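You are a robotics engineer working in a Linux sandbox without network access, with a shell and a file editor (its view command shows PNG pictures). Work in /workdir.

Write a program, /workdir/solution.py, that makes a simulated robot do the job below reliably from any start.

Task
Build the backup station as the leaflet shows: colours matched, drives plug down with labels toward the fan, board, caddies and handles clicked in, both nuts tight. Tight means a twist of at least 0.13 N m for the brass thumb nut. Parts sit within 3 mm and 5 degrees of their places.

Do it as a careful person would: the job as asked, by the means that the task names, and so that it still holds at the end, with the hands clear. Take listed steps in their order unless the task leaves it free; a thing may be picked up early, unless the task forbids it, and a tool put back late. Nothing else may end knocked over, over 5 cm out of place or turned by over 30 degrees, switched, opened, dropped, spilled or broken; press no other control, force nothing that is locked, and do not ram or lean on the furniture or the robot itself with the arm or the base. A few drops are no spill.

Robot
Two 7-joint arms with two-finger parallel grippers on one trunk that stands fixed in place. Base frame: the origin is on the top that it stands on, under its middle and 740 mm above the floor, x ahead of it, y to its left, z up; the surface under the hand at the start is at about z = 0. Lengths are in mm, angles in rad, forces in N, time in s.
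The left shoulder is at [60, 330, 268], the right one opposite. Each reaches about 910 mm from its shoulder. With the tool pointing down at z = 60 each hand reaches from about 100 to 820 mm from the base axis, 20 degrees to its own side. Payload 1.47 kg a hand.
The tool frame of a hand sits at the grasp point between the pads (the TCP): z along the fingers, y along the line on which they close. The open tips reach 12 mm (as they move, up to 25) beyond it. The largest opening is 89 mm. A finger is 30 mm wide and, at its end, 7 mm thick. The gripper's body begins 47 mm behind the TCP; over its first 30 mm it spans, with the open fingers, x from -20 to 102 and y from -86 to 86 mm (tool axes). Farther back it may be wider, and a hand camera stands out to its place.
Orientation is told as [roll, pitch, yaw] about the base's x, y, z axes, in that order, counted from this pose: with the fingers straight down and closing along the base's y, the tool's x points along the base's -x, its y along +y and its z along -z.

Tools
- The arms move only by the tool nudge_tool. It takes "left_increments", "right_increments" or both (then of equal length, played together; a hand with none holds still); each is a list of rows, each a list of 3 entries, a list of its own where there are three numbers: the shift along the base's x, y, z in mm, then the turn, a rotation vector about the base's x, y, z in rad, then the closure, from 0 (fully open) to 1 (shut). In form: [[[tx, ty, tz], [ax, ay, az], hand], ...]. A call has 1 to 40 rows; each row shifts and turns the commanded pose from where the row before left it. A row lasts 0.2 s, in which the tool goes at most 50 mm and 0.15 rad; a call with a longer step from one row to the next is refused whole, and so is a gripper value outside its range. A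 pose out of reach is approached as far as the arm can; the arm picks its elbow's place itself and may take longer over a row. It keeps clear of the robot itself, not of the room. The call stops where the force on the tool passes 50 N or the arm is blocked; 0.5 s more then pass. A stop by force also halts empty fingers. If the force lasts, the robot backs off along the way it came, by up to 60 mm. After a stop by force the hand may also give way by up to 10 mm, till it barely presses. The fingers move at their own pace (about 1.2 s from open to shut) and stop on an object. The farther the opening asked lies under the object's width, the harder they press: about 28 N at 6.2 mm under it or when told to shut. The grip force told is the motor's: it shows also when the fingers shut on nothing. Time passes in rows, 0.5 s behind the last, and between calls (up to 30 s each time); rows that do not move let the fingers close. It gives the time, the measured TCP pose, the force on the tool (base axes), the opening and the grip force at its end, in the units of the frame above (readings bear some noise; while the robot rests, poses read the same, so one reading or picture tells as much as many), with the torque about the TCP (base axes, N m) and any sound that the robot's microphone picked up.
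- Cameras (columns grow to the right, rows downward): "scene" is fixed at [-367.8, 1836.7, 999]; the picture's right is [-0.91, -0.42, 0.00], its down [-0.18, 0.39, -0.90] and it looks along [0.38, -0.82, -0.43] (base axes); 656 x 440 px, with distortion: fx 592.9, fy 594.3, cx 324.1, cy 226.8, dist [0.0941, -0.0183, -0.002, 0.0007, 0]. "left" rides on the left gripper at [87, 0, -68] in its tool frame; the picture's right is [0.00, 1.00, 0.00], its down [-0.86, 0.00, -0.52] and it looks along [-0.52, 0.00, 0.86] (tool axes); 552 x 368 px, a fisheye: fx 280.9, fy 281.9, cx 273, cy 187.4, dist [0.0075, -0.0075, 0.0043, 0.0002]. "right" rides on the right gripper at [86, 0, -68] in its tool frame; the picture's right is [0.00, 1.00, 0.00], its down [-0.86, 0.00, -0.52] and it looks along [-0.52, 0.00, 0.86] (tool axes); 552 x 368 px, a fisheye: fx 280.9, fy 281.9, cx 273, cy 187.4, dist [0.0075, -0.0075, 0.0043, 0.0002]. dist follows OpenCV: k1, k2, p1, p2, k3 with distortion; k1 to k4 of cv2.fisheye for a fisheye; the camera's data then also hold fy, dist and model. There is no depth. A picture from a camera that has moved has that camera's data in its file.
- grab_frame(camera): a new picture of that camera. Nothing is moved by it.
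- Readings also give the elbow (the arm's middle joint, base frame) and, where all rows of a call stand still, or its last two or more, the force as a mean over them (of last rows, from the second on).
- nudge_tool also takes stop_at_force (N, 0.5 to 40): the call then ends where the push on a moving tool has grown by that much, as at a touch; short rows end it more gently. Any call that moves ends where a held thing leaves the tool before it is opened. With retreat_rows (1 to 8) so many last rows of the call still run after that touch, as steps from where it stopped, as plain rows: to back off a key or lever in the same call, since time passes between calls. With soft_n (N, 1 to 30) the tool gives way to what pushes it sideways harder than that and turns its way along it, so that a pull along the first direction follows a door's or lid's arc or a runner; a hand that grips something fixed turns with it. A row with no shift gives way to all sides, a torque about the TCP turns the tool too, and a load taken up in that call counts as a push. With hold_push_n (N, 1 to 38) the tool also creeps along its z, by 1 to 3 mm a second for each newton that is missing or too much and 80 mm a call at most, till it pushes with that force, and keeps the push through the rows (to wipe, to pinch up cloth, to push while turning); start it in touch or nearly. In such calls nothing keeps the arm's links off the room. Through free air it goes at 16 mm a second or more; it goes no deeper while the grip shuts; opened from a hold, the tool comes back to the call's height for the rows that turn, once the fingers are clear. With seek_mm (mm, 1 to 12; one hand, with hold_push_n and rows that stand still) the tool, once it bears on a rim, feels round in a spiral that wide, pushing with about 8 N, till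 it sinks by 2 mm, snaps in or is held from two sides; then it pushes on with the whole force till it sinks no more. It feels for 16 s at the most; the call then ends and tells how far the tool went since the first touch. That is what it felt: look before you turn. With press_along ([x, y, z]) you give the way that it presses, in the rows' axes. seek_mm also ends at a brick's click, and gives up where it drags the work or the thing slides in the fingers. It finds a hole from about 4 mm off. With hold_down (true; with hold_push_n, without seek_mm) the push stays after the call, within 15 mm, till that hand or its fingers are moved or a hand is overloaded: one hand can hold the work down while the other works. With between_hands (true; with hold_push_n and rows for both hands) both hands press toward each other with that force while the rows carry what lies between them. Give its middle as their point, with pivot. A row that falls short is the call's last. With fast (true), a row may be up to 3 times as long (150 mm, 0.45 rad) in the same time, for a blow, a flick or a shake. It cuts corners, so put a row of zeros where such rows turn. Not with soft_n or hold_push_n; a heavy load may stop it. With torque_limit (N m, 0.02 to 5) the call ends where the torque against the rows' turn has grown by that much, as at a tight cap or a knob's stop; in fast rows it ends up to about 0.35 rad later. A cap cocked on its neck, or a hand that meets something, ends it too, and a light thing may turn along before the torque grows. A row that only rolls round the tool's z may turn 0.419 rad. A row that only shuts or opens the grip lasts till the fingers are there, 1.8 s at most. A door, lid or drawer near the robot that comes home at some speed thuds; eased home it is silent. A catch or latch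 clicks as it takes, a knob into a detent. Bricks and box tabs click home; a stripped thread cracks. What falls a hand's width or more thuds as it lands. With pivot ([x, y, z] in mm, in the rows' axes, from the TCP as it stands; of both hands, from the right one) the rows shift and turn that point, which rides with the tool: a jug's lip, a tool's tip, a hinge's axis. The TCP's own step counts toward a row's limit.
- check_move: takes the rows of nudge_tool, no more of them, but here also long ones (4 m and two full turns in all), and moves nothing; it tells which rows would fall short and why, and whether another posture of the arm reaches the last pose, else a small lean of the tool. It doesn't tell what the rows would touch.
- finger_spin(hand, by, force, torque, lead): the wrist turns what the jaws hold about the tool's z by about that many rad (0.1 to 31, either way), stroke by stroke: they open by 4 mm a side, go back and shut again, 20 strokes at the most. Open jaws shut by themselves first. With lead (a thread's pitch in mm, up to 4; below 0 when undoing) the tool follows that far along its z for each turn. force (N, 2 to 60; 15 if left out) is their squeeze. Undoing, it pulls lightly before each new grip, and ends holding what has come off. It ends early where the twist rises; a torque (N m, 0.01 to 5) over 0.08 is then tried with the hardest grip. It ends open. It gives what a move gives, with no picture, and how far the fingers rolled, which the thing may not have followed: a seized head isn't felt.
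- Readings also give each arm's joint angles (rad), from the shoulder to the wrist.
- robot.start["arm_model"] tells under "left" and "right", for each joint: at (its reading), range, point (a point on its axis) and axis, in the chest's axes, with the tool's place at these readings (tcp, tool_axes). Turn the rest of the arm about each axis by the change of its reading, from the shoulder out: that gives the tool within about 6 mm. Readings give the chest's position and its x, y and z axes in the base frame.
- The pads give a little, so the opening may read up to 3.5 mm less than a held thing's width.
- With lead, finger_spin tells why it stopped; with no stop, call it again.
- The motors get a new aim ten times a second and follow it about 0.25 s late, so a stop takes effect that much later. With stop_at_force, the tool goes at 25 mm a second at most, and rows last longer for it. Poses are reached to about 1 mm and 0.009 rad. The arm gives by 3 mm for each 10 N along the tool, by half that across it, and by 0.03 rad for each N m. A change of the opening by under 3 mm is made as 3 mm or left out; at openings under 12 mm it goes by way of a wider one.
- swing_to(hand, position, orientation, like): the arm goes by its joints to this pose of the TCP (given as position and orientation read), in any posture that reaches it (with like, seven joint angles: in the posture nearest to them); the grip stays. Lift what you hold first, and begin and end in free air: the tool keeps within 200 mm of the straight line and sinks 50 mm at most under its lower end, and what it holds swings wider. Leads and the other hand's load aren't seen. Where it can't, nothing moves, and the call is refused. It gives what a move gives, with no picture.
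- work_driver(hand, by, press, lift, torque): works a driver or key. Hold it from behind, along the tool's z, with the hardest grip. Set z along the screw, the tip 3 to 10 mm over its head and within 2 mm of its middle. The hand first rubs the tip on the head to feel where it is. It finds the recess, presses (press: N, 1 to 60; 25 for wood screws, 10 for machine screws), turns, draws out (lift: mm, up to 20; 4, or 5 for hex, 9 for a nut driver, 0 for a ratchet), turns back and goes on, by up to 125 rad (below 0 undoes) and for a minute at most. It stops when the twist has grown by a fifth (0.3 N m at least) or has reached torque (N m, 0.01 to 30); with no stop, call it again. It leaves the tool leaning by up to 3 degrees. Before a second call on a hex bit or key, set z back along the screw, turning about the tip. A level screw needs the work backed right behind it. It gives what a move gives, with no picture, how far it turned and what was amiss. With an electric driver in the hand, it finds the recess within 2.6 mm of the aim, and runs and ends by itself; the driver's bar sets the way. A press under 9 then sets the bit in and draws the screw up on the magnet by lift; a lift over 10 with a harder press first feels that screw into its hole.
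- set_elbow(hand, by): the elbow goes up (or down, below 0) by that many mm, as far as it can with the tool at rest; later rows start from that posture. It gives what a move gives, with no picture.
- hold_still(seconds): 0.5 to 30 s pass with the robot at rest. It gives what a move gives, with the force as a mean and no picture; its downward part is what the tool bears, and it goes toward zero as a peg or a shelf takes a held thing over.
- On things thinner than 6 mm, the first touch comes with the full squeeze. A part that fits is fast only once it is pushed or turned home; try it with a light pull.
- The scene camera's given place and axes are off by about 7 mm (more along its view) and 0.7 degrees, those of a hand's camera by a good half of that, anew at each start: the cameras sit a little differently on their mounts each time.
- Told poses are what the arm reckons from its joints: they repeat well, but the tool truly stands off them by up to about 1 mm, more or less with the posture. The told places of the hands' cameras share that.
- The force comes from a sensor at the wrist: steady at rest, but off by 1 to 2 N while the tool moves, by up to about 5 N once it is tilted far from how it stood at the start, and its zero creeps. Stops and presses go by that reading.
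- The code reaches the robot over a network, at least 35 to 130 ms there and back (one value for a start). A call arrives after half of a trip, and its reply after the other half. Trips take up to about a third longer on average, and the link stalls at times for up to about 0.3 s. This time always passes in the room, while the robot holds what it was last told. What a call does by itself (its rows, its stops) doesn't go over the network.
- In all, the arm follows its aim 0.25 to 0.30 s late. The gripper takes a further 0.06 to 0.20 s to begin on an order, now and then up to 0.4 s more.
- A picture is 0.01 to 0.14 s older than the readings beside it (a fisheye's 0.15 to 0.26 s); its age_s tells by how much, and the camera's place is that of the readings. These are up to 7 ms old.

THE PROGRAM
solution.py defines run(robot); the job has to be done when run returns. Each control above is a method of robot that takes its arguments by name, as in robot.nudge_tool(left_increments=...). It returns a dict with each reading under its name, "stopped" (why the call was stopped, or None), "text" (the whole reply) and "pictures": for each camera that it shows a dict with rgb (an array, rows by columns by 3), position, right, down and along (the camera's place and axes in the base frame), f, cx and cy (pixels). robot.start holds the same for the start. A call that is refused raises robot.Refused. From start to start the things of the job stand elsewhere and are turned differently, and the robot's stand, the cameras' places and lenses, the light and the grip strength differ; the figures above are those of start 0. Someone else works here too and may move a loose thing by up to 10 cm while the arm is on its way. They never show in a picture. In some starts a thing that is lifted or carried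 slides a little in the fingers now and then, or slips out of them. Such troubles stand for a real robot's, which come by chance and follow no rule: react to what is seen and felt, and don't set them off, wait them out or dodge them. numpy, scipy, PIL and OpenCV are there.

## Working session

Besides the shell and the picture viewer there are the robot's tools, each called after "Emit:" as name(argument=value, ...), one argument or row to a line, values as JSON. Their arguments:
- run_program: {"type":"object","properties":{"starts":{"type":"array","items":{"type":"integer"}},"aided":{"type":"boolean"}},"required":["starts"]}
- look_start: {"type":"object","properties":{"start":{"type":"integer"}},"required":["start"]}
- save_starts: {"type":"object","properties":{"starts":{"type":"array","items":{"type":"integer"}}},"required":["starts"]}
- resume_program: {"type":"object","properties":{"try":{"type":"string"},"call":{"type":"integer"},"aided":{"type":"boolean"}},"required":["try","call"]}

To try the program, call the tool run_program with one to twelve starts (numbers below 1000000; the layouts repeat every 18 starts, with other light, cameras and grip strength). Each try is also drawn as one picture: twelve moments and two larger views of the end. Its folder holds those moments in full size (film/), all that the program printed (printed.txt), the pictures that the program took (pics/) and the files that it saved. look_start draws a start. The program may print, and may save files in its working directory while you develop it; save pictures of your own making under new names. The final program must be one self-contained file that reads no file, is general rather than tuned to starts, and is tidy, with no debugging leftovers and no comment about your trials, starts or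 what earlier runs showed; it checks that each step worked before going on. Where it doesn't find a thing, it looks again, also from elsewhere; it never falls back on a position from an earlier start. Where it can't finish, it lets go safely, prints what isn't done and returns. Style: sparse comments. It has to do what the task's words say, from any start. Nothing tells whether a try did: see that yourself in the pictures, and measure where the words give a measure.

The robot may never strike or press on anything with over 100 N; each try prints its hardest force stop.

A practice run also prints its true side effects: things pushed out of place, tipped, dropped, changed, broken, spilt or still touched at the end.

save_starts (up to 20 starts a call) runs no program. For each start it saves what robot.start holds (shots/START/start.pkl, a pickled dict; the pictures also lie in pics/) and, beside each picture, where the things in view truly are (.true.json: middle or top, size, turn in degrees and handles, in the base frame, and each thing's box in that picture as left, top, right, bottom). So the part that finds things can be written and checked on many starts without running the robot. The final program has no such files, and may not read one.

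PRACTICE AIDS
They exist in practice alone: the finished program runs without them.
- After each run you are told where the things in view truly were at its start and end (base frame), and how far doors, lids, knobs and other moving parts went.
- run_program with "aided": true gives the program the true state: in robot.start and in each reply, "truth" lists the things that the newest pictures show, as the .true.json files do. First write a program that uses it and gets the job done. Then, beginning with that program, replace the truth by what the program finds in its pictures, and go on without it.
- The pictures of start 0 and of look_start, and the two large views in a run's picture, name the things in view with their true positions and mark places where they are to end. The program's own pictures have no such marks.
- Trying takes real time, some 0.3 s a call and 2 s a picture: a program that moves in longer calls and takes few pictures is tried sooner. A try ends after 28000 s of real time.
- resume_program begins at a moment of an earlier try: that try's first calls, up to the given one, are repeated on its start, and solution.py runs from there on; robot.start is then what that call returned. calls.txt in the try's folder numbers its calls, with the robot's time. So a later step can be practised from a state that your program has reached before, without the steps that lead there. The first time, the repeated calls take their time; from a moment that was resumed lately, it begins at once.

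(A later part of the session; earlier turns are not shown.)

View /tmp/a.png

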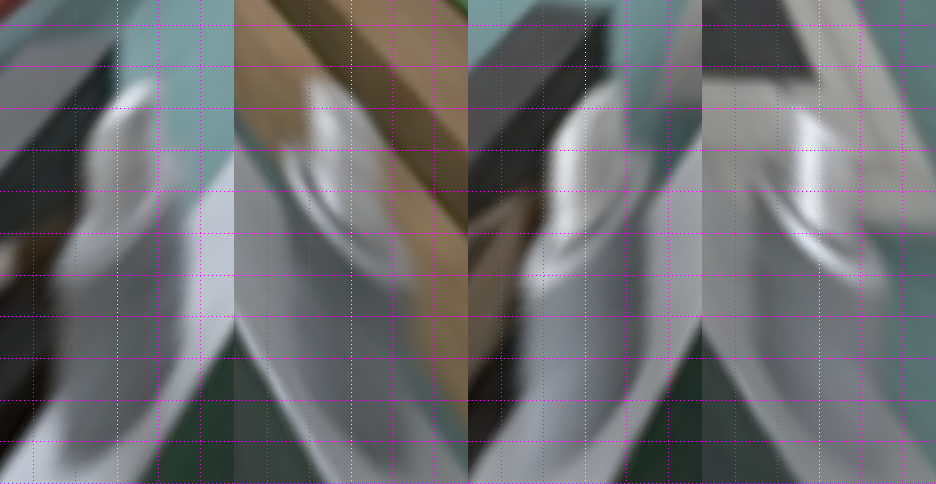

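```bash
cd /workdir/dev; ls; wc -l src/*.py; cat mk; cat ed.py; cat lg
```

```text
__pycache__
data.py
e.py
ed.py
f1.py
f2.py
f3.py
fake.py
h1.py
h2.py
h3.py
hook_a.py
hook_b.py
hook_log.py
hook_show.py
hook_survey.py
lg
lib.py
mfit.py
mk
pfit.py
py
s1.py
sol.py
src
sum.sh
t.py
top.py
   84 src/a_geo.py
  137 src/b_arm.py
  259 src/c_view.py
   66 src/d_parts.py
  147 src/e_find.py
  227 src/f_rig.py
  126 src/g_bench.py
  292 src/h_job.py
 1338 total
#!/bin/bash
# mk [hook]: concatenate src/*.py to dev/sol.py and solution.py (with optional dev hook)
cd /workdir/dev; first=1; for f in src/*.py; do [ $first = 1 ] || printf '\n\n'; first=0; cat $f; done > sol.py
cp sol.py ../solution.py
if [ -n "$1" ]; then printf '\n\n' >> ../solution.py; cat "$@" >> ../solution.py; fi
import re
def sub(f,a,b,n=1):
    p='/workdir/dev/src/'+f; s=open(p).read(); assert s.count(a)>=1,('missing',a); assert n==0 or s.count(a)==n,('count',s.count(a),a); open(p,'w').write(s.replace(a,b))
def put(f,name,text):
    """replace def/class `name` (any indent) by text"""
    p='/workdir/dev/src/'+f; s=open(p).read(); m=list(re.finditer(r'^( *)(def|class) '+name+r'\b',s,re.M)); assert len(m)==1,(name,len(m)); m=m[0]; ind=len(m[1])
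    e=re.compile(r'\n+(?= {0,%d}[^ \n])'%ind).search(s,m.end()); e=e.start() if e else len(s.rstrip())
    open(p,'w').write(s[:m.start()]+text.strip('\n')+s[e:] if text.strip() else s[:m.start()]+s[e:].lstrip('\n'))
#!/bin/bash
grep -E '^ *[0-9]+ c' $1/log.txt | sed -E "s/\"(right|left) joints allow[^]]*\],? ?//; s/'stops so far': '[^']*',? ?//; s/'stopped': \"stopped in row[^\"]*\",? ?//" | grep -v '{}$' | sed -E 's/^ *[0-9]+ //; s/ +/ /g; s/(\.[0-9])0/\1/g'
```

```bash
cd /workdir/dev; cat src/h_job.py; cat hook_log.py hook_a.py
```

```text
# ---------------------------------------------------------------- the job

HOUSING_PARTS = ("housing", "stud 1", "stud -1")
FACES, EDGES = (-PI / 2, PI / 2), (0, PI)


class Grasp:
    """A way to hold a part: the tool's pose on it, the width between the pads, and the opening beforehand."""

    def __init__(self, yaw, tips, width, aside=0.0, frame=np.eye(4)):
        self.pose = frame @ shift(z=tips + tip_reach(width)) @ turn(z=yaw) @ shift(aside) @ TOOL_DOWN
        self.width, self.opening = width, min(width + 15, 88.9)


class Step:
    """A part and its seat in the housing; mouth is the height at which it meets its guides."""

    def __init__(self, name, kind, grasps, seat, mouth=RIM, push=0, keyed=False, looks=(CLEAR,)):
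        self.name, self.kind, self.grasps, self.mouth, self.push = name, kind, grasps, mouth, push
        self.keyed, self.looks = keyed, looks
        self.seats = [seat @ turn(z=yaw) for yaw in ([0] if keyed else EDGES + FACES * (kind is NUT))]


def leaflet_steps():
    def ways(yaws, *how):
        return [Grasp(yaw, *how) for yaw in yaws]

    steps = [Step("board", BOARD, ways(FACES, 87, 10, 16), shift(-80.5, 0, 10), push=42, keyed=True),
             Step("dust filter", FILTER, ways(FACES, 88, 6, 16), shift(83, 0, 10), push=10),
             Step("fan", FAN, ways(FACES, 70, 15), shift(60, 0, 24), push=10)]
    steps += [Step(f"{colour} caddy", CADDIES[colour], ways(FACES, 71, 15), shift(u, 0, 10), push=42)
              for colour, u in BAYS.items()]
    steps += [Step(f"drive in the {colour} caddy", DRIVE, ways(EDGES, 84, 70), shift(u, 0, 14), 102, 28, True)
              for colour, u in BAYS.items()]
    steps += [Step(f"{colour} handle", HANDLES[colour], ways(FACES, 11, 15), shift(u, 0, 102), 114, 42, looks=(CLEAR, 55))
              for colour, u in BAYS.items()]
    steps += [Step("lid", LID, ways(FACES, 28, 14, -18), shift(z=RIM) @ turn(z=PI / 2), RIM + 13, 10, looks=(230,))]
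    return steps + [Step(f"nut at the {end} end", NUT, ways(np.arange(8) * PI / 4, 2, 19), shift(u, 0, RIM + 25), RIM + 35,
                         looks=(CLEAR, 40)) for end, u in (("board", -STUD), ("fan", STUD))]


def upright(pose):
    return pose[2, 2] > 0.7


class Held:
    """A part in a hand, its pose in the tool's frame, and where it came from."""

    def __init__(self, hand, kind, grasp, seen, origin):
        self.hand, self.kind, self.width, self.origin = hand, kind, grasp.width, origin
        self.taken = inv(grasp.pose)
        # The pads centre and square the part; only its place between them stays as it was.
        self.taken = twist(offset(seen @ grasp.pose) * (1, 0, 1, 0, 1, 0)) @ self.taken
        self.pose = self.taken

    def balls(self):
        cells = [np.linspace(a, b, 2 * int((b - a) / 20) + 3)[1::2] for a, b in zip(self.kind.low, self.kind.high)]
        centres = apply(self.pose, lattice(*cells))
        return np.c_[centres, np.full(len(centres), 10)]


class Job:
    def __init__(self, robot):
        self.rig = Rig(robot)
        self.bench = Bench(self.rig)
        self.emptied, self.held = [], None

    def seat_path(self, grasp_pose, seat):
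        home = self.bench.housing @ seat
        return [shift(z=CLEAR + 5 - home[2, 3]) @ home @ grasp_pose, home @ grasp_pose]

    def best_seat(self, step, hand, grasp_pose, width):
        costs = [self.rig.plan(hand, self.seat_path(grasp_pose, seat), width, HOUSING_PARTS)[0] for seat in step.seats]
        return min(costs), step.seats[np.argmin(costs)]

    def choose(self, step, pose):
        """The hand and grasp with which a part is easiest to take and to pass on."""
        kind, options = step.kind, []
        grasps = step.grasps if upright(pose) else [
            Grasp(yaw, 3, 2 * kind.high[1], frame=inv(pose) @ footprint(kind, pose)) for yaw in EDGES]
        for hand, grasp in itertools.product(HANDS, grasps):
            hover = above(pose @ grasp.pose, grasp.opening, step.looks[0])
            cost = self.rig.plan(hand, [hover, pose @ grasp.pose], grasp.opening, ["table"])[0]
            if cost == np.inf:
                continue
            cost += np.minimum(apart(hover, self.rig.tool(hand)), (100, 1)) @ (0.003, 0.3)
            if upright(pose):
                cost += min(self.best_seat(step, hand, grasp.pose, grasp.width)[0], 20)
            else:
                cost += min([self.best_seat(step, other_hand(hand), way.pose, way.width)[0] for way in step.grasps] + [20])
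                cost += 10 * (grasp.pose[2, 0] > 0.5)
            options.append((cost, hand, grasp))
        if not options:
            raise Trouble("no hand can get at it")
        return min(options, key=lambda option: option[0])[1:]

    def confirm(self, step, pose):
        """Brings a hand over a part; gives the hand, the grasp and the pose that its own camera shows."""
        rig, kind, views = self.rig, step.kind, []
        for _ in range(4):
            hand, grasp = self.choose(step, pose)
            if step.keyed and not views:
                views, pose = self.bench.both_faces(kind, pose, hand)
                continue
            rig.rise(hand)
            rig.grip(hand, grasp.opening)
            rig.reach(hand, [above(pose @ grasp.pose, grasp.opening, step.looks[0]), pose @ grasp.pose], skip=["table"])
            for tips in step.looks:
                if tips < step.looks[0]:
                    rig.go(hand, above(pose @ grasp.pose, grasp.opening, tips))
                found, share = settle(views + [rig.look(hand)], kind, footprint(kind, pose), 8)
                change, pose = apart(pose, found), found
                note("  close", hand, share, change, pose)  #D
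                if share < 0.45:
                    return hand, None, None
                if change[0] > 6 or change[1] > 0.15:
                    break
            else:
                return hand, grasp, pose
        return hand, None, None

    def approach(self, step):
        for sweep in range(3):
            if sweep:
                self.bench.survey(sweep)
                self.emptied = []
            poses = [pose for pose in self.bench.candidates(step.kind, self.bench.views)
                     if all(apart(pose, old)[0] > 20 for old in self.emptied)]
            for old in poses[:3]:
                hand, grasp, pose = self.confirm(step, old)
                if grasp is None:
                    for moved in self.bench.look_round(step.kind, old, hand):
                        hand, grasp, pose = self.confirm(step, moved)
                if grasp is not None:
                    return hand, grasp, pose
        raise Trouble("it was not found")

    def take(self, hand, kind, grasp, pose, origin):
        if abs(self.rig.grip(hand, 0) - grasp.width) > 3.5:
            note("  missed", self.rig.opening(hand))  #D
            self.rig.grip(hand, grasp.opening)
            raise Trouble("the fingers missed it")
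        self.held = Held(hand, kind, grasp, inv(self.rig.tool(hand)) @ pose, origin)
        self.rig.load[hand] = self.held.balls()
        note("  taken", self.rig.opening(hand), self.held.taken @ grasp.pose)  #D

    def let_go(self, held, spare):
        self.rig.grip(held.hand, self.rig.opening(held.hand) + spare)
        self.rig.load[held.hand] = np.zeros((0, 4))
        if held is self.held:
            self.held = None

    def fetch(self, step):
        rig, kind = self.rig, step.kind
        hand, grasp, pose = self.approach(step)
        target = pose @ grasp.pose
        top = apply(pose, lattice(*zip(kind.low, kind.high)))[:, 2].max()
        rig.go(hand, above(target, grasp.opening, top + 8))
        rig.go(hand, target, 4, stop_at_force=5)
        rig.trim(hand, target)
        self.take(hand, kind, grasp, pose, pose)
        self.emptied.append(pose)
        if kind.rests is RACKED:
            rig.obstacles[f"rack of the {step.name}"] = block(footprint(kind, pose), *RACK.boxes.ravel())
            rig.go(hand, shift(z=25) @ rig.tool(hand), 6)
        rig.rise(hand)

    def hand_over(self, step):
        """Passes a part that was picked up lying to the other hand, which takes it by its top."""
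        rig, held, options = self.rig, self.held, []
        giver, taker = held.hand, other_hand(held.hand)
        toward = np.sign(rig.arms[taker].shoulder[1]) * PI / 2
        for yaw, flip in itertools.product((-0.5, 0, 0.5), EDGES):
            pose = shift(320, 0, 270) @ turn(z=toward + yaw) @ turn(y=PI / 4 * (1 + max(held.pose[2, 2], 0))) @ turn(z=flip)
            if (pose @ inv(held.pose))[2, 2] < 0.2:
                cost = rig.plan(giver, [pose @ inv(held.pose)])[0]
                for grasp in step.grasps:
                    path = [pose @ grasp.pose @ shift(z=-80), pose @ grasp.pose]
                    options.append((cost + rig.plan(taker, path, grasp.opening)[0], pose, grasp, path))
        _, pose, grasp, path = min(options, key=lambda option: option[0])
        rig.rise(taker)
        rig.reach(giver, [pose @ inv(held.pose)])
        rig.grip(taker, grasp.opening)
        rig.reach(taker, path, skip=[giver])
        expected, views = rig.tool(giver) @ held.pose, []
        for back in (35, 0):
            views.append(rig.look(taker))
            steps = lattice(span(6, 1), span(3, 1), span(6, 2), [0], [0], [0])
            pose, share = locate(views, held.kind.shape, expected, steps, (1.5, 1.5, 1.5, 0.008, 0.03, 0.008), 3)
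            note("  offered", share, inv(expected) @ pose)  #D
            rig.go(taker, pose @ grasp.pose @ shift(z=-back), 12, **({} if back else {"stop_at_force": 6}))
        self.take(taker, held.kind, grasp, pose, None)
        self.let_go(held, 20)
        rig.go(taker, rig.tool(taker) @ shift(z=-80))

    def inspect(self, view):
        """Measures how the part sits in the fingers."""
        held = self.held
        thin = held.width < 30 and held.kind is not LID
        numbers, share = adjust(lambda numbers: [(view, held.kind.shape, view.tool @ twist(numbers) @ np.diag(
            [1, 1 + numbers[6], 1, 1]) @ held.taken, ())], (1.0, 0.4, 0.5, 0.006, 0.008, 0.004, 0.1 if thin else 0.003),
            (5, 4, 3, 2, 1.5, 1.5))
        note("  in hand", share, twist(numbers), numbers[6])  #D
        held.pose = twist(numbers) @ held.taken

    def foot(self):
        return (self.rig.tool(self.held.hand) @ self.held.pose)[2, 3]

    def feed(self, start, depth):
        """Lowers the held part from a tool pose until its foot is at a depth, feeling for the way in."""
        rig, hand = self.rig, self.held.hand
        offsets = lattice(span(4.5, 1.5), span(2, 1))
        for x, y in offsets[np.argsort(norm(offsets * (1, 1.6)), kind="stable")][:21]:
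            goal = start @ shift(x, y)
            rig.go(hand, goal, 10)
            rig.trim(hand, goal, self.held.pose[:3, 3])
            rig.zero(hand)
            for _ in range(3):
                if not rig.sink(hand, self.foot() - depth, 1.5, 3) or self.foot() < depth + 1:
                    return
                stuck = self.foot()
                rig.bear(hand, 6)
                rig.bear(hand, 9)
                note("  stuck", (x, y), stuck, self.foot(), rig.force(hand), rig.last[hand + "_moment"])  #D
                rig.bear(hand, 0)
                if self.foot() > stuck - 1:
                    break
            rig.go(hand, goal, 10)
        raise Trouble("it does not go in")

    def insert(self, step):
        rig, held, hand = self.rig, self.held, self.held.hand
        seat = self.best_seat(step, hand, inv(held.pose), held.width)[1]
        path = self.seat_path(inv(held.pose), seat)
        if held.kind is LID:
            across = self.bench.housing[:3, 1]
            path.insert(0, shift(*(-125 * np.sign(across[0]) * across)) @ path[0])
        rig.reach(hand, path, skip=HOUSING_PARTS)
        for height in (CLEAR,) if held.kind is LID else (step.mouth + 10, None):
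            view = rig.look(hand)
            self.inspect(view)
            housing = self.bench.follow_housing(view, [(held.kind.shape, view.tool @ held.pose)])
            home = housing @ seat @ inv(held.pose)
            if height:
                rig.go(hand, shift(z=height - seat[2, 3]) @ home)
        floor = housing[2, 3] + seat[2, 3]
        if held.kind is NUT:
            return nut_probe(self, home, floor)  #D
        self.feed(shift(z=step.mouth + 3 - seat[2, 3]) @ home, housing[2, 3] + step.mouth - 9)
        note("  fed", inv(housing @ seat) @ rig.tool(hand) @ held.pose)  #D
        lowest = self.foot() - rig.tips(hand) + step.mouth + 3 if held.kind is DRIVE else floor - 3
        rig.sink(hand, self.foot() - lowest, 5 if self.foot() - lowest > 20 else 2, 8)
        note("  down", inv(housing @ seat) @ rig.tool(hand) @ held.pose, rig.force(hand))  #D
        if self.foot() > max(lowest, floor) + 8:
            raise Trouble("it jams on the way in")
        self.let_go(held, 5)
        rig.rise(hand)

    def press_home(self, step, hand):
        """Presses on a part with shut fingers and checks by touch that it stands at its right height."""
        rig, kind = self.rig, step.kind
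        home = self.bench.housing @ step.seats[0]
        top = home[2, 3] + (80 if kind.shape is CADDY_SHAPE else kind.high[2])
        tools = [home @ turn(z=yaw) @ TOOL_DOWN for yaw in (FACES if kind is FAN else EDGES)]
        paths = [[above(tool, 0), above(tool, 0, top)] for tool in tools]
        path = min(paths, key=lambda path: rig.plan(hand, path, 0, HOUSING_PARTS)[0])
        rig.grip(hand, 0)
        rig.reach(hand, path, skip=HOUSING_PARTS)
        rig.look(hand)  #D
        rig.go(hand, shift(z=14) @ path[1])
        rig.zero(hand)
        rig.sink(hand, 20, 2, 3)
        note("  touch", rig.tips(hand) - top)  #D
        for push in np.r_[np.arange(14, step.push - 1, 12), step.push]:
            rig.bear(hand, push)
            note("  push", push, rig.force(hand), rig.tips(hand) - top, inv(path[1]) @ rig.tool(hand))  #D
            if "snap" in rig.heard:
                break
        rig.bear(hand, 3)
        proud = rig.tips(hand) - top
        note("  proud", proud, rig.force(hand), rig.heard)  #D
        rig.rise(hand)

    def install(self, step):
        note("==", step.name)  #D
        self.fetch(step)
        if self.held.pose[2, 2] > -0.7:
            self.hand_over(step)
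        hand, self.rig.heard = self.held.hand, ""
        self.insert(step)
        if step.push:
            self.press_home(step, hand)
import pickle, os, re, json, traceback
LOG={'n':0,'rig':None}
def fmt(x):
    if isinstance(x,np.ndarray) and x.shape==(4,4): o=offset(x); return '<%.1f %.1f %.1f|%.0f %.0f %.0f>'%(*o[:3],*(o[3:]*1000))
    if isinstance(x,(np.ndarray,list,tuple)): return '['+' '.join(fmt(y) for y in x)+']'
    if isinstance(x,(float,np.floating)): return '%.2f'%x if abs(x)<10 else '%.1f'%x
    return str(x)
def note(*a):
    r=LOG['rig']; s='%4.0f c%d p%d '%(r.last['t'] if r else 0,LOG.get('c',0),LOG['n']-1)+' '.join(fmt(x) for x in a)
    open('log.txt','a').write(s+'\n')
def record(rig,hand,picture):
    p=dict(picture); p['rgb']=cv2.imencode('.png',np.asarray(p['rgb'],np.uint8))[1]
    with open('views.pkl','ab') as f: pickle.dump((hand,p,rig.tool(hand),rig.mount[hand],rig.opening(hand),LOG.get('extra',lambda:None)()),f)
    LOG['n']+=1; LOG['c']=LOG.get('c',0)+1
def trace(rig,name,a):
    LOG['rig']=rig; LOG['c']=LOG.get('c',0)+1; l=rig.last
    x={k:v for k,v in l.items() if not k.startswith(('left_','right_','chest')) and k not in('t','text','truth','pictures','arm_model','stops so far','head pan, tilt') and 'allow' not in k and 'in row' not in k and v}
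    if 'stopped' in x: x['stopped']=x['stopped'].split('):')[-1].split(';')[0][:70]
    if 'as much as' in x.get('stopped',''): del x['stopped']
    if x: note('    !',name,x)
def nut_probe(job,home,floor):
    rig,held=job.rig,job.held; h=held.hand
    rig.go(h,shift(z=13)@home); rig.trim(h,shift(z=13)@home); rig.look(h); rig.zero(h); rig.sink(h,12,1,3); note('nut foot',job.foot()-floor); rig.look(h)
    for k in range(3):
        rig.call('finger_spin',hand=h,by=10,lead=1.0,torque=0.2); note('spin',job.foot()-floor,rig.last['text'].split('chest axes')[-1][60:],rig.force(h),rig.opening(h))
        if rig.last['stopped']: break
    rig.look(h); rig.load[h]=np.zeros((0,4)); job.held=None; rig.grip(h,35); rig.rise(h); rig.look(h)
def run(robot):
    job=Job(robot); b=job.bench; LOG['extra']=lambda:(b.housing,job.held and (job.held.taken,job.held.pose))
    try:
        b.find_housing()
        for h in ('left','right'): b.calibrate(h)
        for k,s in enumerate(leaflet_steps()):
            pickle.dump((job.rig.mount,job.rig.obstacles,b.housing,job.emptied,job.rig.closure,LOG['c']),open('state%d.pkl'%k,'wb'))
            job.install(s)
            if s.kind is LID: b.shape=CLOSED
    except Exception: note(traceback.format_exc()[-700:])
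```

```bash
cd /workdir/dev; cat src/a_geo.py src/b_arm.py src/f_rig.py
```

```text
"""Builds the backup station: board, filter, fan, caddies, drives, handles, lid and nuts."""
import copy
import itertools

import cv2
import numpy as np
from scipy.spatial.transform import Rotation

HANDS = ("left", "right")
PI = np.pi


# ---------------------------------------------------------------- geometry

def shift(x=0.0, y=0.0, z=0.0):
    pose = np.eye(4)
    pose[:3, 3] = x, y, z
    return pose


def turn(x=0.0, y=0.0, z=0.0):
    pose = np.eye(4)
    pose[:3, :3] = cv2.Rodrigues(np.array([x, y, z], float))[0]
    return pose


def twist(step):
    return shift(*step[:3]) @ turn(*step[3:6])


def twists(steps):
    poses = np.tile(np.eye(4), (len(steps), 1, 1))
    poses[:, :3, 3], poses[:, :3, :3] = steps[:, :3], Rotation.from_rotvec(steps[:, 3:]).as_matrix()
    return poses


def inv(pose):
    return np.linalg.inv(pose)


def rotvec(pose):
    return Rotation.from_matrix(pose[..., :3, :3]).as_rotvec()


def offset(pose):
    return np.r_[pose[:3, 3], rotvec(pose)]


def heading(pose):
    return np.arctan2(pose[1, 0], pose[0, 0])


def apply(pose, points):
    return np.asarray(points, float) @ np.swapaxes(pose[..., :3, :3], -1, -2) + pose[..., None, :3, 3]


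def blend(a, b, t):
    pose = turn(*(t * rotvec(b @ inv(a)))) @ a
    pose[:3, 3] = (1 - t) * a[:3, 3] + t * b[:3, 3]
    return pose


def norm(v):
    return np.linalg.norm(v, axis=-1)


def unit(v):
    return v / np.maximum(norm(v), 1e-9)[..., None]


def apart(a, b):
    return norm(a[:3, 3] - b[:3, 3]), norm(rotvec(b @ inv(a)))


def lattice(*axes):
    return np.array(list(itertools.product(*axes)), float)


def span(half, step):
    count = int(half / step)
    return np.arange(-count, count + 1) * step


TOOL_DOWN = turn(y=PI)
# ---------------------------------------------------------------- arms

UPPER_ARM = np.array([52.5, 0, 293.0])
FOREARM = np.array([77.5, 0, -342.5])
WRIST = np.array([76.0, 0, -247.0])
FLANGE = np.diag([1.0, -1, -1])
STIFFNESS = np.array([1250, 1250, 830, 830, 830, 670, 670]) * 1000.0
# joints passed, centre in that joint's frame, radius
LINK_BALLS = np.array([
    (0, 0, 0, -240, 62), (0, 0, 0, -160, 52), (0, 0, 0, -80, 52), (0, 0, 0, 0, 55),
    (2, 0, 75, 0, 60), (2, 0, 75, 90, 58), (2, 0, 0, 110, 55), (3, 0, 0, 190, 52), (3, 15, 0, 245, 52),
    (4, 0, 0, 0, 54), (4, 0, -80, 0, 54), (4, 33, -82, -58, 46), (4, 70, -70, -110, 50), (4, 78, 0, -120, 48),
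    (5, 0, 0, 160, 44), (5, 0, 0, 100, 44), (5, 0, 50, 60, 42), (5, 0, 58, 0, 46),
    (6, 0, -5, 0, 46), (6, 40, 0, 0, 44), (6, 76, 0, -5, 50), (6, 76, 0, -65, 44)], float)


def other_hand(hand):
    return HANDS[hand == "left"]


def tip_reach(opening):
    """How far the finger tips stand out beyond the TCP."""
    return np.sqrt(55.0 ** 2 - (opening / 2 - 9) ** 2) - 30


def hand_balls(opening):
    half, tip = opening / 2, tip_reach(opening)
    side = [(x, half + 3.5, tip - 4, 4) for x in (-11.5, -4, 4, 11.5)]
    side += [(x, half + 6.5, tip - back, 7) for x in (-8, 8) for back in (15, 28)]
    side += [(x, half + 9, tip - 44, 9) for x in (-8, 8)]
    side += [(0, half + 25, tip - 60, 9), (0, 46 + 0.37 * opening, -40 - 0.32 * opening, 9),
             (0, 33, -64, 23), (0, 25, -95, 30), (0, 10, -135, 38)]
    middle = [(0, 0, -64, 23), (0, 0, -172, 48), (-38, 0, -92, 23), (-38, 0, -110, 23),
              (93, 0, -80, 22), (60, 0, -105, 11)]
    return np.vstack([side, np.multiply(side, (1, -1, 1, 1)), middle])


def spin(axis, angles):
    i, j = (axis + 1) % 3, (axis + 2) % 3
    out = np.zeros(np.shape(angles) + (3, 3))
    out[..., axis, axis] = 1
    out[..., i, i] = out[..., j, j] = np.cos(angles)
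    out[..., j, i] = np.sin(angles)
    out[..., i, j] = -out[..., j, i]
    return out


class Arm:
    """Kinematics for batches of postures; the left arm is the mirror image of the right one."""

    def __init__(self, start, hand):
        model = start["arm_model"][hand]
        self.shoulder = np.add(model["point"][0], start["chest position"])
        self.limits = np.array(model["range"])
        self.mirror = np.array([1, np.sign(model["axis"][0][2]), 1])

    def chain(self, q):
        axes, origins = [np.tile(np.eye(3), (len(q), 1, 1))], [np.zeros((len(q), 3))]
        angles = (q - (0, 0, 0, PI, 0, 0, 0)) * (1, 1, 1, 1, -1, 1, -1)
        for joint in range(7):
            link = {3: UPPER_ARM, 4: FOREARM, 6: WRIST}.get(joint, np.zeros(3))
            origins.append(origins[-1] + axes[-1] @ link)
            axes.append(axes[-1] @ spin(2 - joint % 2, angles[:, joint]))
        return np.stack(axes, 1), np.stack(origins, 1)

    def local(self, pose):
        return ((pose[:3, 3] - self.shoulder) * self.mirror,
                (pose[:3, :3] * np.outer(self.mirror, self.mirror)) @ FLANGE)

    def balls(self, q, tool_balls):
        axes, origins = self.chain(q)
        links = np.r_[LINK_BALLS[:, 0], np.full(len(tool_balls), 7)].astype(int)
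        local = np.vstack([LINK_BALLS[:, 1:4], tool_balls[:, :3] * self.mirror @ FLANGE])
        centres = origins[:, links] + np.einsum("nkij,kj->nki", axes[:, links], local)
        return centres * self.mirror + self.shoulder, np.r_[LINK_BALLS[:, 4], tool_balls[:, 3]]

    def tool(self, q):
        axes, origins = self.chain(q[None])
        pose = shift(*(origins[0, 7] * self.mirror + self.shoulder))
        pose[:3, :3] = (axes[0, 7] @ FLANGE) * np.outer(self.mirror, self.mirror)
        return pose

    def slack(self, q):
        return np.minimum(q - self.limits[:, 0], self.limits[:, 1] - q).min(-1)

    def solve(self, pose, lean, roll):
        """Joint angles for an elbow lean and a last joint angle, and how badly these two agree."""
        place, flange = self.local(pose)
        last = flange @ spin(2, roll)
        wrist = place - last @ WRIST
        cosine = (norm(wrist) ** 2 - norm(UPPER_ARM) ** 2 - norm(FOREARM) ** 2) / (2 * norm(UPPER_ARM) * norm(FOREARM))
        straight = np.arctan2(UPPER_ARM[0], UPPER_ARM[2]) - np.arctan2(FOREARM[0], FOREARM[2])
        bend = straight + np.arccos(np.clip(cosine, -1, 1))
        line = UPPER_ARM + spin(1, bend) @ FOREARM
        upper = (spin(2, np.arctan2(wrist[..., 1], wrist[..., 0]))
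                 @ spin(1, np.arctan2(norm(wrist[..., :2]), wrist[..., 2]))
                 @ spin(2, lean) @ spin(1, -np.arctan2(line[..., 0], line[..., 2])))
        rest = np.swapaxes(upper @ spin(1, bend), -1, -2) @ last
        q = np.stack([np.arctan2(upper[..., 1, 2], upper[..., 0, 2]), np.arccos(np.clip(upper[..., 2, 2], -1, 1)),
                      np.arctan2(upper[..., 2, 1], -upper[..., 2, 0]), bend + PI,
                      np.arctan2(rest[..., 0, 1], rest[..., 1, 1]), np.arctan2(-rest[..., 2, 0], rest[..., 2, 2]),
                      roll], -1)
        return q, np.where(abs(cosine) < 0.985, rest[..., 2, 1], np.nan)

    def postures(self, pose):
        """All postures for a tool pose, with the elbow's lean of each."""
        lean, roll = np.meshgrid(span(1.2, 0.1), np.linspace(*self.limits[6], 62), indexing="ij")
        miss = self.solve(pose, lean, roll)[1]
        i, j = np.nonzero(miss[:, :-1] * miss[:, 1:] < 0)
        roots = roll[i, j] + (roll[0, 1] - roll[0, 0]) * miss[i, j] / (miss[i, j] - miss[i, j + 1])
        q = self.solve(pose, lean[i, j], roots)[0]
        twin = q * (1, -1, 1, 1, 1, 1, 1)
        twin[:, [0, 2]] = twin[:, [0, 2]] % (2 * PI) - PI
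        return np.vstack([q, twin]), np.tile(lean[i, j], 2)

    def hinges(self, q):
        """Each joint's axis and the tool's travel per turn about it, and the tool's axes and place."""
        axes, origins = self.chain(q)
        hinge = np.stack([axes[:, k + 1, :, 2 - k % 2] * (-1 if k in (4, 6) else 1) for k in range(7)], 1)
        return hinge, np.cross(hinge, origins[:, 7:] - origins[:, 1:]), axes[:, 7], origins[:, 7]

    def give(self, q):
        """How far the tool yields to each newton on it."""
        _, travel, axes, _ = self.hinges(q[None])
        travel, along = travel[0] * self.mirror, axes[0, :, 2] * self.mirror
        return travel.T / STIFFNESS @ travel + 0.15 * (np.eye(3) + np.outer(along, along))

    def follow(self, q, pose):
        """The postures that a short straight move to the pose leads to."""
        place, flange = self.local(pose)
        for _ in range(3):
            hinge, travel, axes, origin = self.hinges(q)
            slope = np.concatenate([travel / 300, hinge], 2)
            error = np.c_[(place - origin) / 300, rotvec(flange @ np.swapaxes(axes, 1, 2))]
            gram = np.swapaxes(slope, 1, 2) @ slope + 1e-3 * np.eye(6)
            q = q + (slope @ np.linalg.solve(gram, error[..., None]))[..., 0]
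        return q
# ---------------------------------------------------------------- moving

CLEAR = 150.0


class Trouble(Exception):
    """A step did not go as planned."""


class Rig:
    """The two arms, their cameras, and the obstacles that they keep clear of."""

    def __init__(self, robot):
        self.robot, self.last = robot, robot.start
        self.arms = {hand: Arm(robot.start, hand) for hand in HANDS}
        self.closure = {hand: 0.0 for hand in HANDS}
        self.tare = {hand: np.zeros(3) for hand in HANDS}
        self.heard = ""
        self.load = {hand: np.zeros((0, 4)) for hand in HANDS}
        self.mount = {hand: inv(self.tool(hand)) @ picture_pose(robot.start["pictures"][hand]) for hand in HANDS}
        self.obstacles = {"table": block(np.eye(4), -2000, 2000, -2000, 2000, -500, -2),
                          "things": block(np.eye(4), 150, 900, -1100, 1000, 0, 125),
                          "mast": block(np.eye(4), -250, 45, -45, 45, 0, 1200)}

    def tool(self, hand):
        return reading_pose(self.last, hand)

    def joints(self, hand):
        return np.array(self.last[hand + "_joint angles"], float)

    def opening(self, hand):
        return self.last[hand + "_opening"]

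    def force(self, hand):
        return self.last.get(hand + "_mean force", self.last[hand + "_contact_force"]) - self.tare[hand]

    def tips(self, hand):
        return self.tool(hand)[2, 3] - tip_reach(self.opening(hand))

    def call(self, name, **arguments):
        try:
            self.last = getattr(self.robot, name)(**arguments)
        except self.robot.Refused as refusal:
            raise Trouble(f"{name} was refused: {refusal}") from None
        self.heard += str(self.last.get("heard") or "")
        trace(self, name, arguments)  #D
        return self.last["stopped"]

    def look(self, hand):
        self.call("hold_still", seconds=0.5)
        picture = self.robot.grab_frame(camera=hand)["pictures"][hand]
        record(self, hand, picture)  #D
        return self.view(hand, picture)

    def view(self, hand, picture):
        return View(picture, hand, self.tool(hand), self.mount[hand], self.opening(hand))

    def tool_balls(self, hand, opening=None):
        return np.vstack([hand_balls(self.opening(hand) if opening is None else opening), self.load[hand]])

    def gaps(self, centres, radii, skip=()):
        """How far each ball stays from the obstacles, beyond a margin that grows with its size."""
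        gap = np.full(centres.shape[:-1], 500.0)
        for name, (pose, half) in self.obstacles.items():
            if name not in skip:
                out = abs((centres - pose[:3, 3]) @ pose[:3, :3]) - half
                gap = np.minimum(gap, norm(np.maximum(out, 0)) + np.minimum(out.max(-1), 0))
        return gap - radii - (radii / 11) ** 2

    def room(self, hand, q, opening=None, skip=(), loaded=True):
        """The least spare room of an arm in each posture."""
        tool_balls = self.tool_balls(hand, opening)
        if not loaded:
            tool_balls = tool_balls[:len(tool_balls) - len(self.load[hand])]
        centres, radii = self.arms[hand].balls(q, tool_balls)
        gap = self.gaps(centres[:, 4:], radii[4:], skip).min(1)
        own = norm(centres[:, 17:, None] - centres[:, None, :8]) - radii[17:, None] - radii[:8]
        gap = np.minimum(gap, own.min((1, 2)) - 8)
        other = other_hand(hand)
        if other not in skip:
            others, sizes = self.arms[other].balls(self.joints(other)[None], self.tool_balls(other))
            big = sizes > 8
            between = norm(centres[:, :, None] - others[:, None, big]) - radii[:, None] - sizes[big]
            gap = np.minimum(gap, between.min((1, 2)) - 12)
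        return gap

    def plan(self, hand, path, opening=None, skip=()):
        """The cost and the posture from which a hand best runs along a path of poses."""
        arm, skip = self.arms[hand], (*skip, "things", other_hand(hand))
        first, lean = arm.postures(path[0])
        cost = 1.5 * lean ** 2 + 0.15 * first[:, 2] ** 2 + 0.1 * first[:, 4] ** 2 + 0.1 * norm(first - self.joints(hand))
        order = [k for k in np.argsort(cost) if arm.slack(first[k]) > 0.1][:24]
        first, cost = first[order], cost[order]
        stops = [path[0]]
        for a, b in zip(path, path[1:]):
            count = int(max(np.divide(apart(a, b), (35, 0.2)))) + 1
            stops += [blend(a, b, (k + 1) / count) for k in range(count)]
        q, worry = first, np.zeros(len(first))
        for pose in stops:
            if len(q):
                q = arm.follow(q, pose)
                room, slack = self.room(hand, q, opening, skip, loaded=False), arm.slack(q)
                elbows = self.gaps(*(part[..., 4:17, :] if part.ndim > 1 else part[4:17]
                                     for part in arm.balls(q, np.zeros((0, 4))))).min(1)
                worry = np.maximum(worry, np.maximum(1 - elbows / 30, 0) + 2 * np.maximum(0.35 - slack, 0)
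                                   + np.maximum(1.1 - q[:, 3], 0))
                good = (room > 0) & (slack > 0.1) & (q[:, 3] > 0.55)
                q, first, cost, worry = q[good], first[good], cost[good], worry[good]
        if not len(q):
            return np.inf, None
        return (cost + worry).min(), first[(cost + worry).argmin()]

    def passable(self, hand, a, b):
        """Whether a run by joints keeps clear; its ends may lie nearer to things than its middle."""
        room = self.room(hand, np.linspace(a, b, int(abs((b - a) * (1, 1, 1, 1, .5, .5, .3)).max() / 0.05) + 4))
        return bool(room.min() >= min(15, room[0], room[-1]) - 2 and room[len(room) // 2] > -2)

    def route(self, hand, goal):
        arm, here = self.arms[hand], self.joints(hand)
        if self.passable(hand, here, goal):
            return [goal]
        stops = []
        for q, rise in itertools.product(np.linspace(here, goal, 5), (0, 70, 160)):
            options = arm.postures(shift(z=rise) @ arm.tool(q))[0]
            options = options[(arm.slack(options) > 0.08) & (self.room(hand, options) > 18)]
            stops += list(options[np.argsort(norm(options - q))][:7:2])
        stops.sort(key=lambda q: norm(q - here) + norm(q - goal))
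        early, late = [], []
        for q in stops:
            from_here, to_goal = self.passable(hand, here, q), self.passable(hand, q, goal)
            if from_here and to_goal:
                return [q, goal]
            early += [q] * from_here
            late += [q] * to_goal
        for a, b in itertools.product(early, late):
            if self.passable(hand, a, b):
                return [a, b, goal]
        raise Trouble(f"the {hand} arm has no free way")

    def swing(self, hand, goal):
        stops = self.route(hand, goal)
        while stops:
            pose, here = self.arms[hand].tool(stops[0]), self.joints(hand)
            angles = Rotation.from_matrix((pose @ TOOL_DOWN)[:3, :3]).as_euler("xyz")
            try:
                stopped = self.call("swing_to", hand=hand, position=pose[:3, 3].tolist(), orientation=angles.tolist(),
                                    like=stops[0].tolist())
            except Trouble:
                if abs(stops[0] - here).max() < 0.3:
                    raise
                stops.insert(0, (here + stops[0]) / 2)
                continue
            if stopped:
                raise Trouble(stopped)
            stops.pop(0)

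    def park(self, hand):
        shoulder = self.arms[hand].shoulder
        spots = [shift(shoulder[0] + 230, shoulder[1] * out, 360) @ turn(z=PI) @ TOOL_DOWN for out in (1.3, 1.1, 0.9)]
        for spot in spots:
            posture = self.plan(hand, [spot])[1]
            if posture is not None and self.room(hand, posture[None])[0] > 15:
                if apart(spot, self.tool(hand))[0] > 10:
                    self.swing(hand, posture)
                return

    def reach(self, hand, path, opening=None, skip=()):
        """Brings a hand to the first pose of a path, in a posture fit for the rest of it."""
        posture, other = self.plan(hand, path, opening, skip)[1], other_hand(hand)
        if posture is None:
            raise Trouble(f"the {hand} hand cannot get there")
        way = np.linspace(self.joints(hand), posture, 8)[1:]
        if other not in skip and self.room(hand, way, skip=self.obstacles).min() < 70:
            self.park(other)
        self.swing(hand, posture)

    def nudge(self, hand, steps, **options):
        rows = [[list(map(float, step[:3])), list(map(float, step[3:])), self.closure[hand]] for step in steps]
        return self.call("nudge_tool", **{hand + "_increments": rows}, **options)

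    def move(self, hand, goal, pace=20.0, **options):
        """A straight move; returns why it was stopped, if it was."""
        here = self.tool(hand)
        whole = np.r_[goal[:3, 3] - here[:3, 3], rotvec(goal @ inv(here))]
        count = min(int(max(norm(whole[:3]) / pace, norm(whole[3:]) / 0.1)) + 1, 40)
        return self.nudge(hand, [whole / count] * count, **options)

    def go(self, hand, goal, pace=20.0, **options):
        stopped = self.move(hand, goal, pace, **options)
        if stopped:
            raise Trouble(stopped)

    def rise(self, hand, height=CLEAR, pace=20.0):
        """Straight up until the hand and what it holds are above a height."""
        balls, tool = self.tool_balls(hand), self.tool(hand)
        missing = height - (apply(tool, balls[:, :3])[:, 2] - balls[:, 3]).min()
        if missing > 3:
            self.go(hand, shift(z=missing) @ tool, pace)

    def zero(self, hand):
        self.tare[hand] = self.tare[hand] + self.force(hand)

    def sink(self, hand, by, pace, force):
        """Straight down until something is felt; tells whether it was."""
        stopped = by > 0.2 and self.move(hand, shift(z=-by) @ self.tool(hand), pace, stop_at_force=force)
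        if stopped and "force" not in stopped:
            raise Trouble(stopped)
        return bool(stopped)

    def bear(self, hand, push):
        """Presses straight down with this force; the arm's own give would also push sideways."""
        step = self.arms[hand].give(self.joints(hand)) @ (self.force(hand) - (0, 0, push))
        count = int(norm(step) / 2.5) + 1
        self.nudge(hand, [np.r_[step / count, 0, 0, 0]] * count + [np.zeros(6)])

    def trim(self, hand, goal, point=(0, 0, 0), within=0.35):
        """Small shifts until a point that rides with the tool is where the goal has it."""
        for _ in range(3):
            miss = (apply(goal, [point]) - apply(self.tool(hand), [point]))[0]
            if norm(miss * (1, 1, 0.4)) < within:
                break
            self.nudge(hand, [np.r_[miss, 0, 0, 0]])

    def grip(self, hand, opening):
        self.closure[hand] = float(np.clip(1 - opening / 88.9, 0, 1))
        self.nudge(hand, [np.zeros(6)])
        return self.opening(hand)
```

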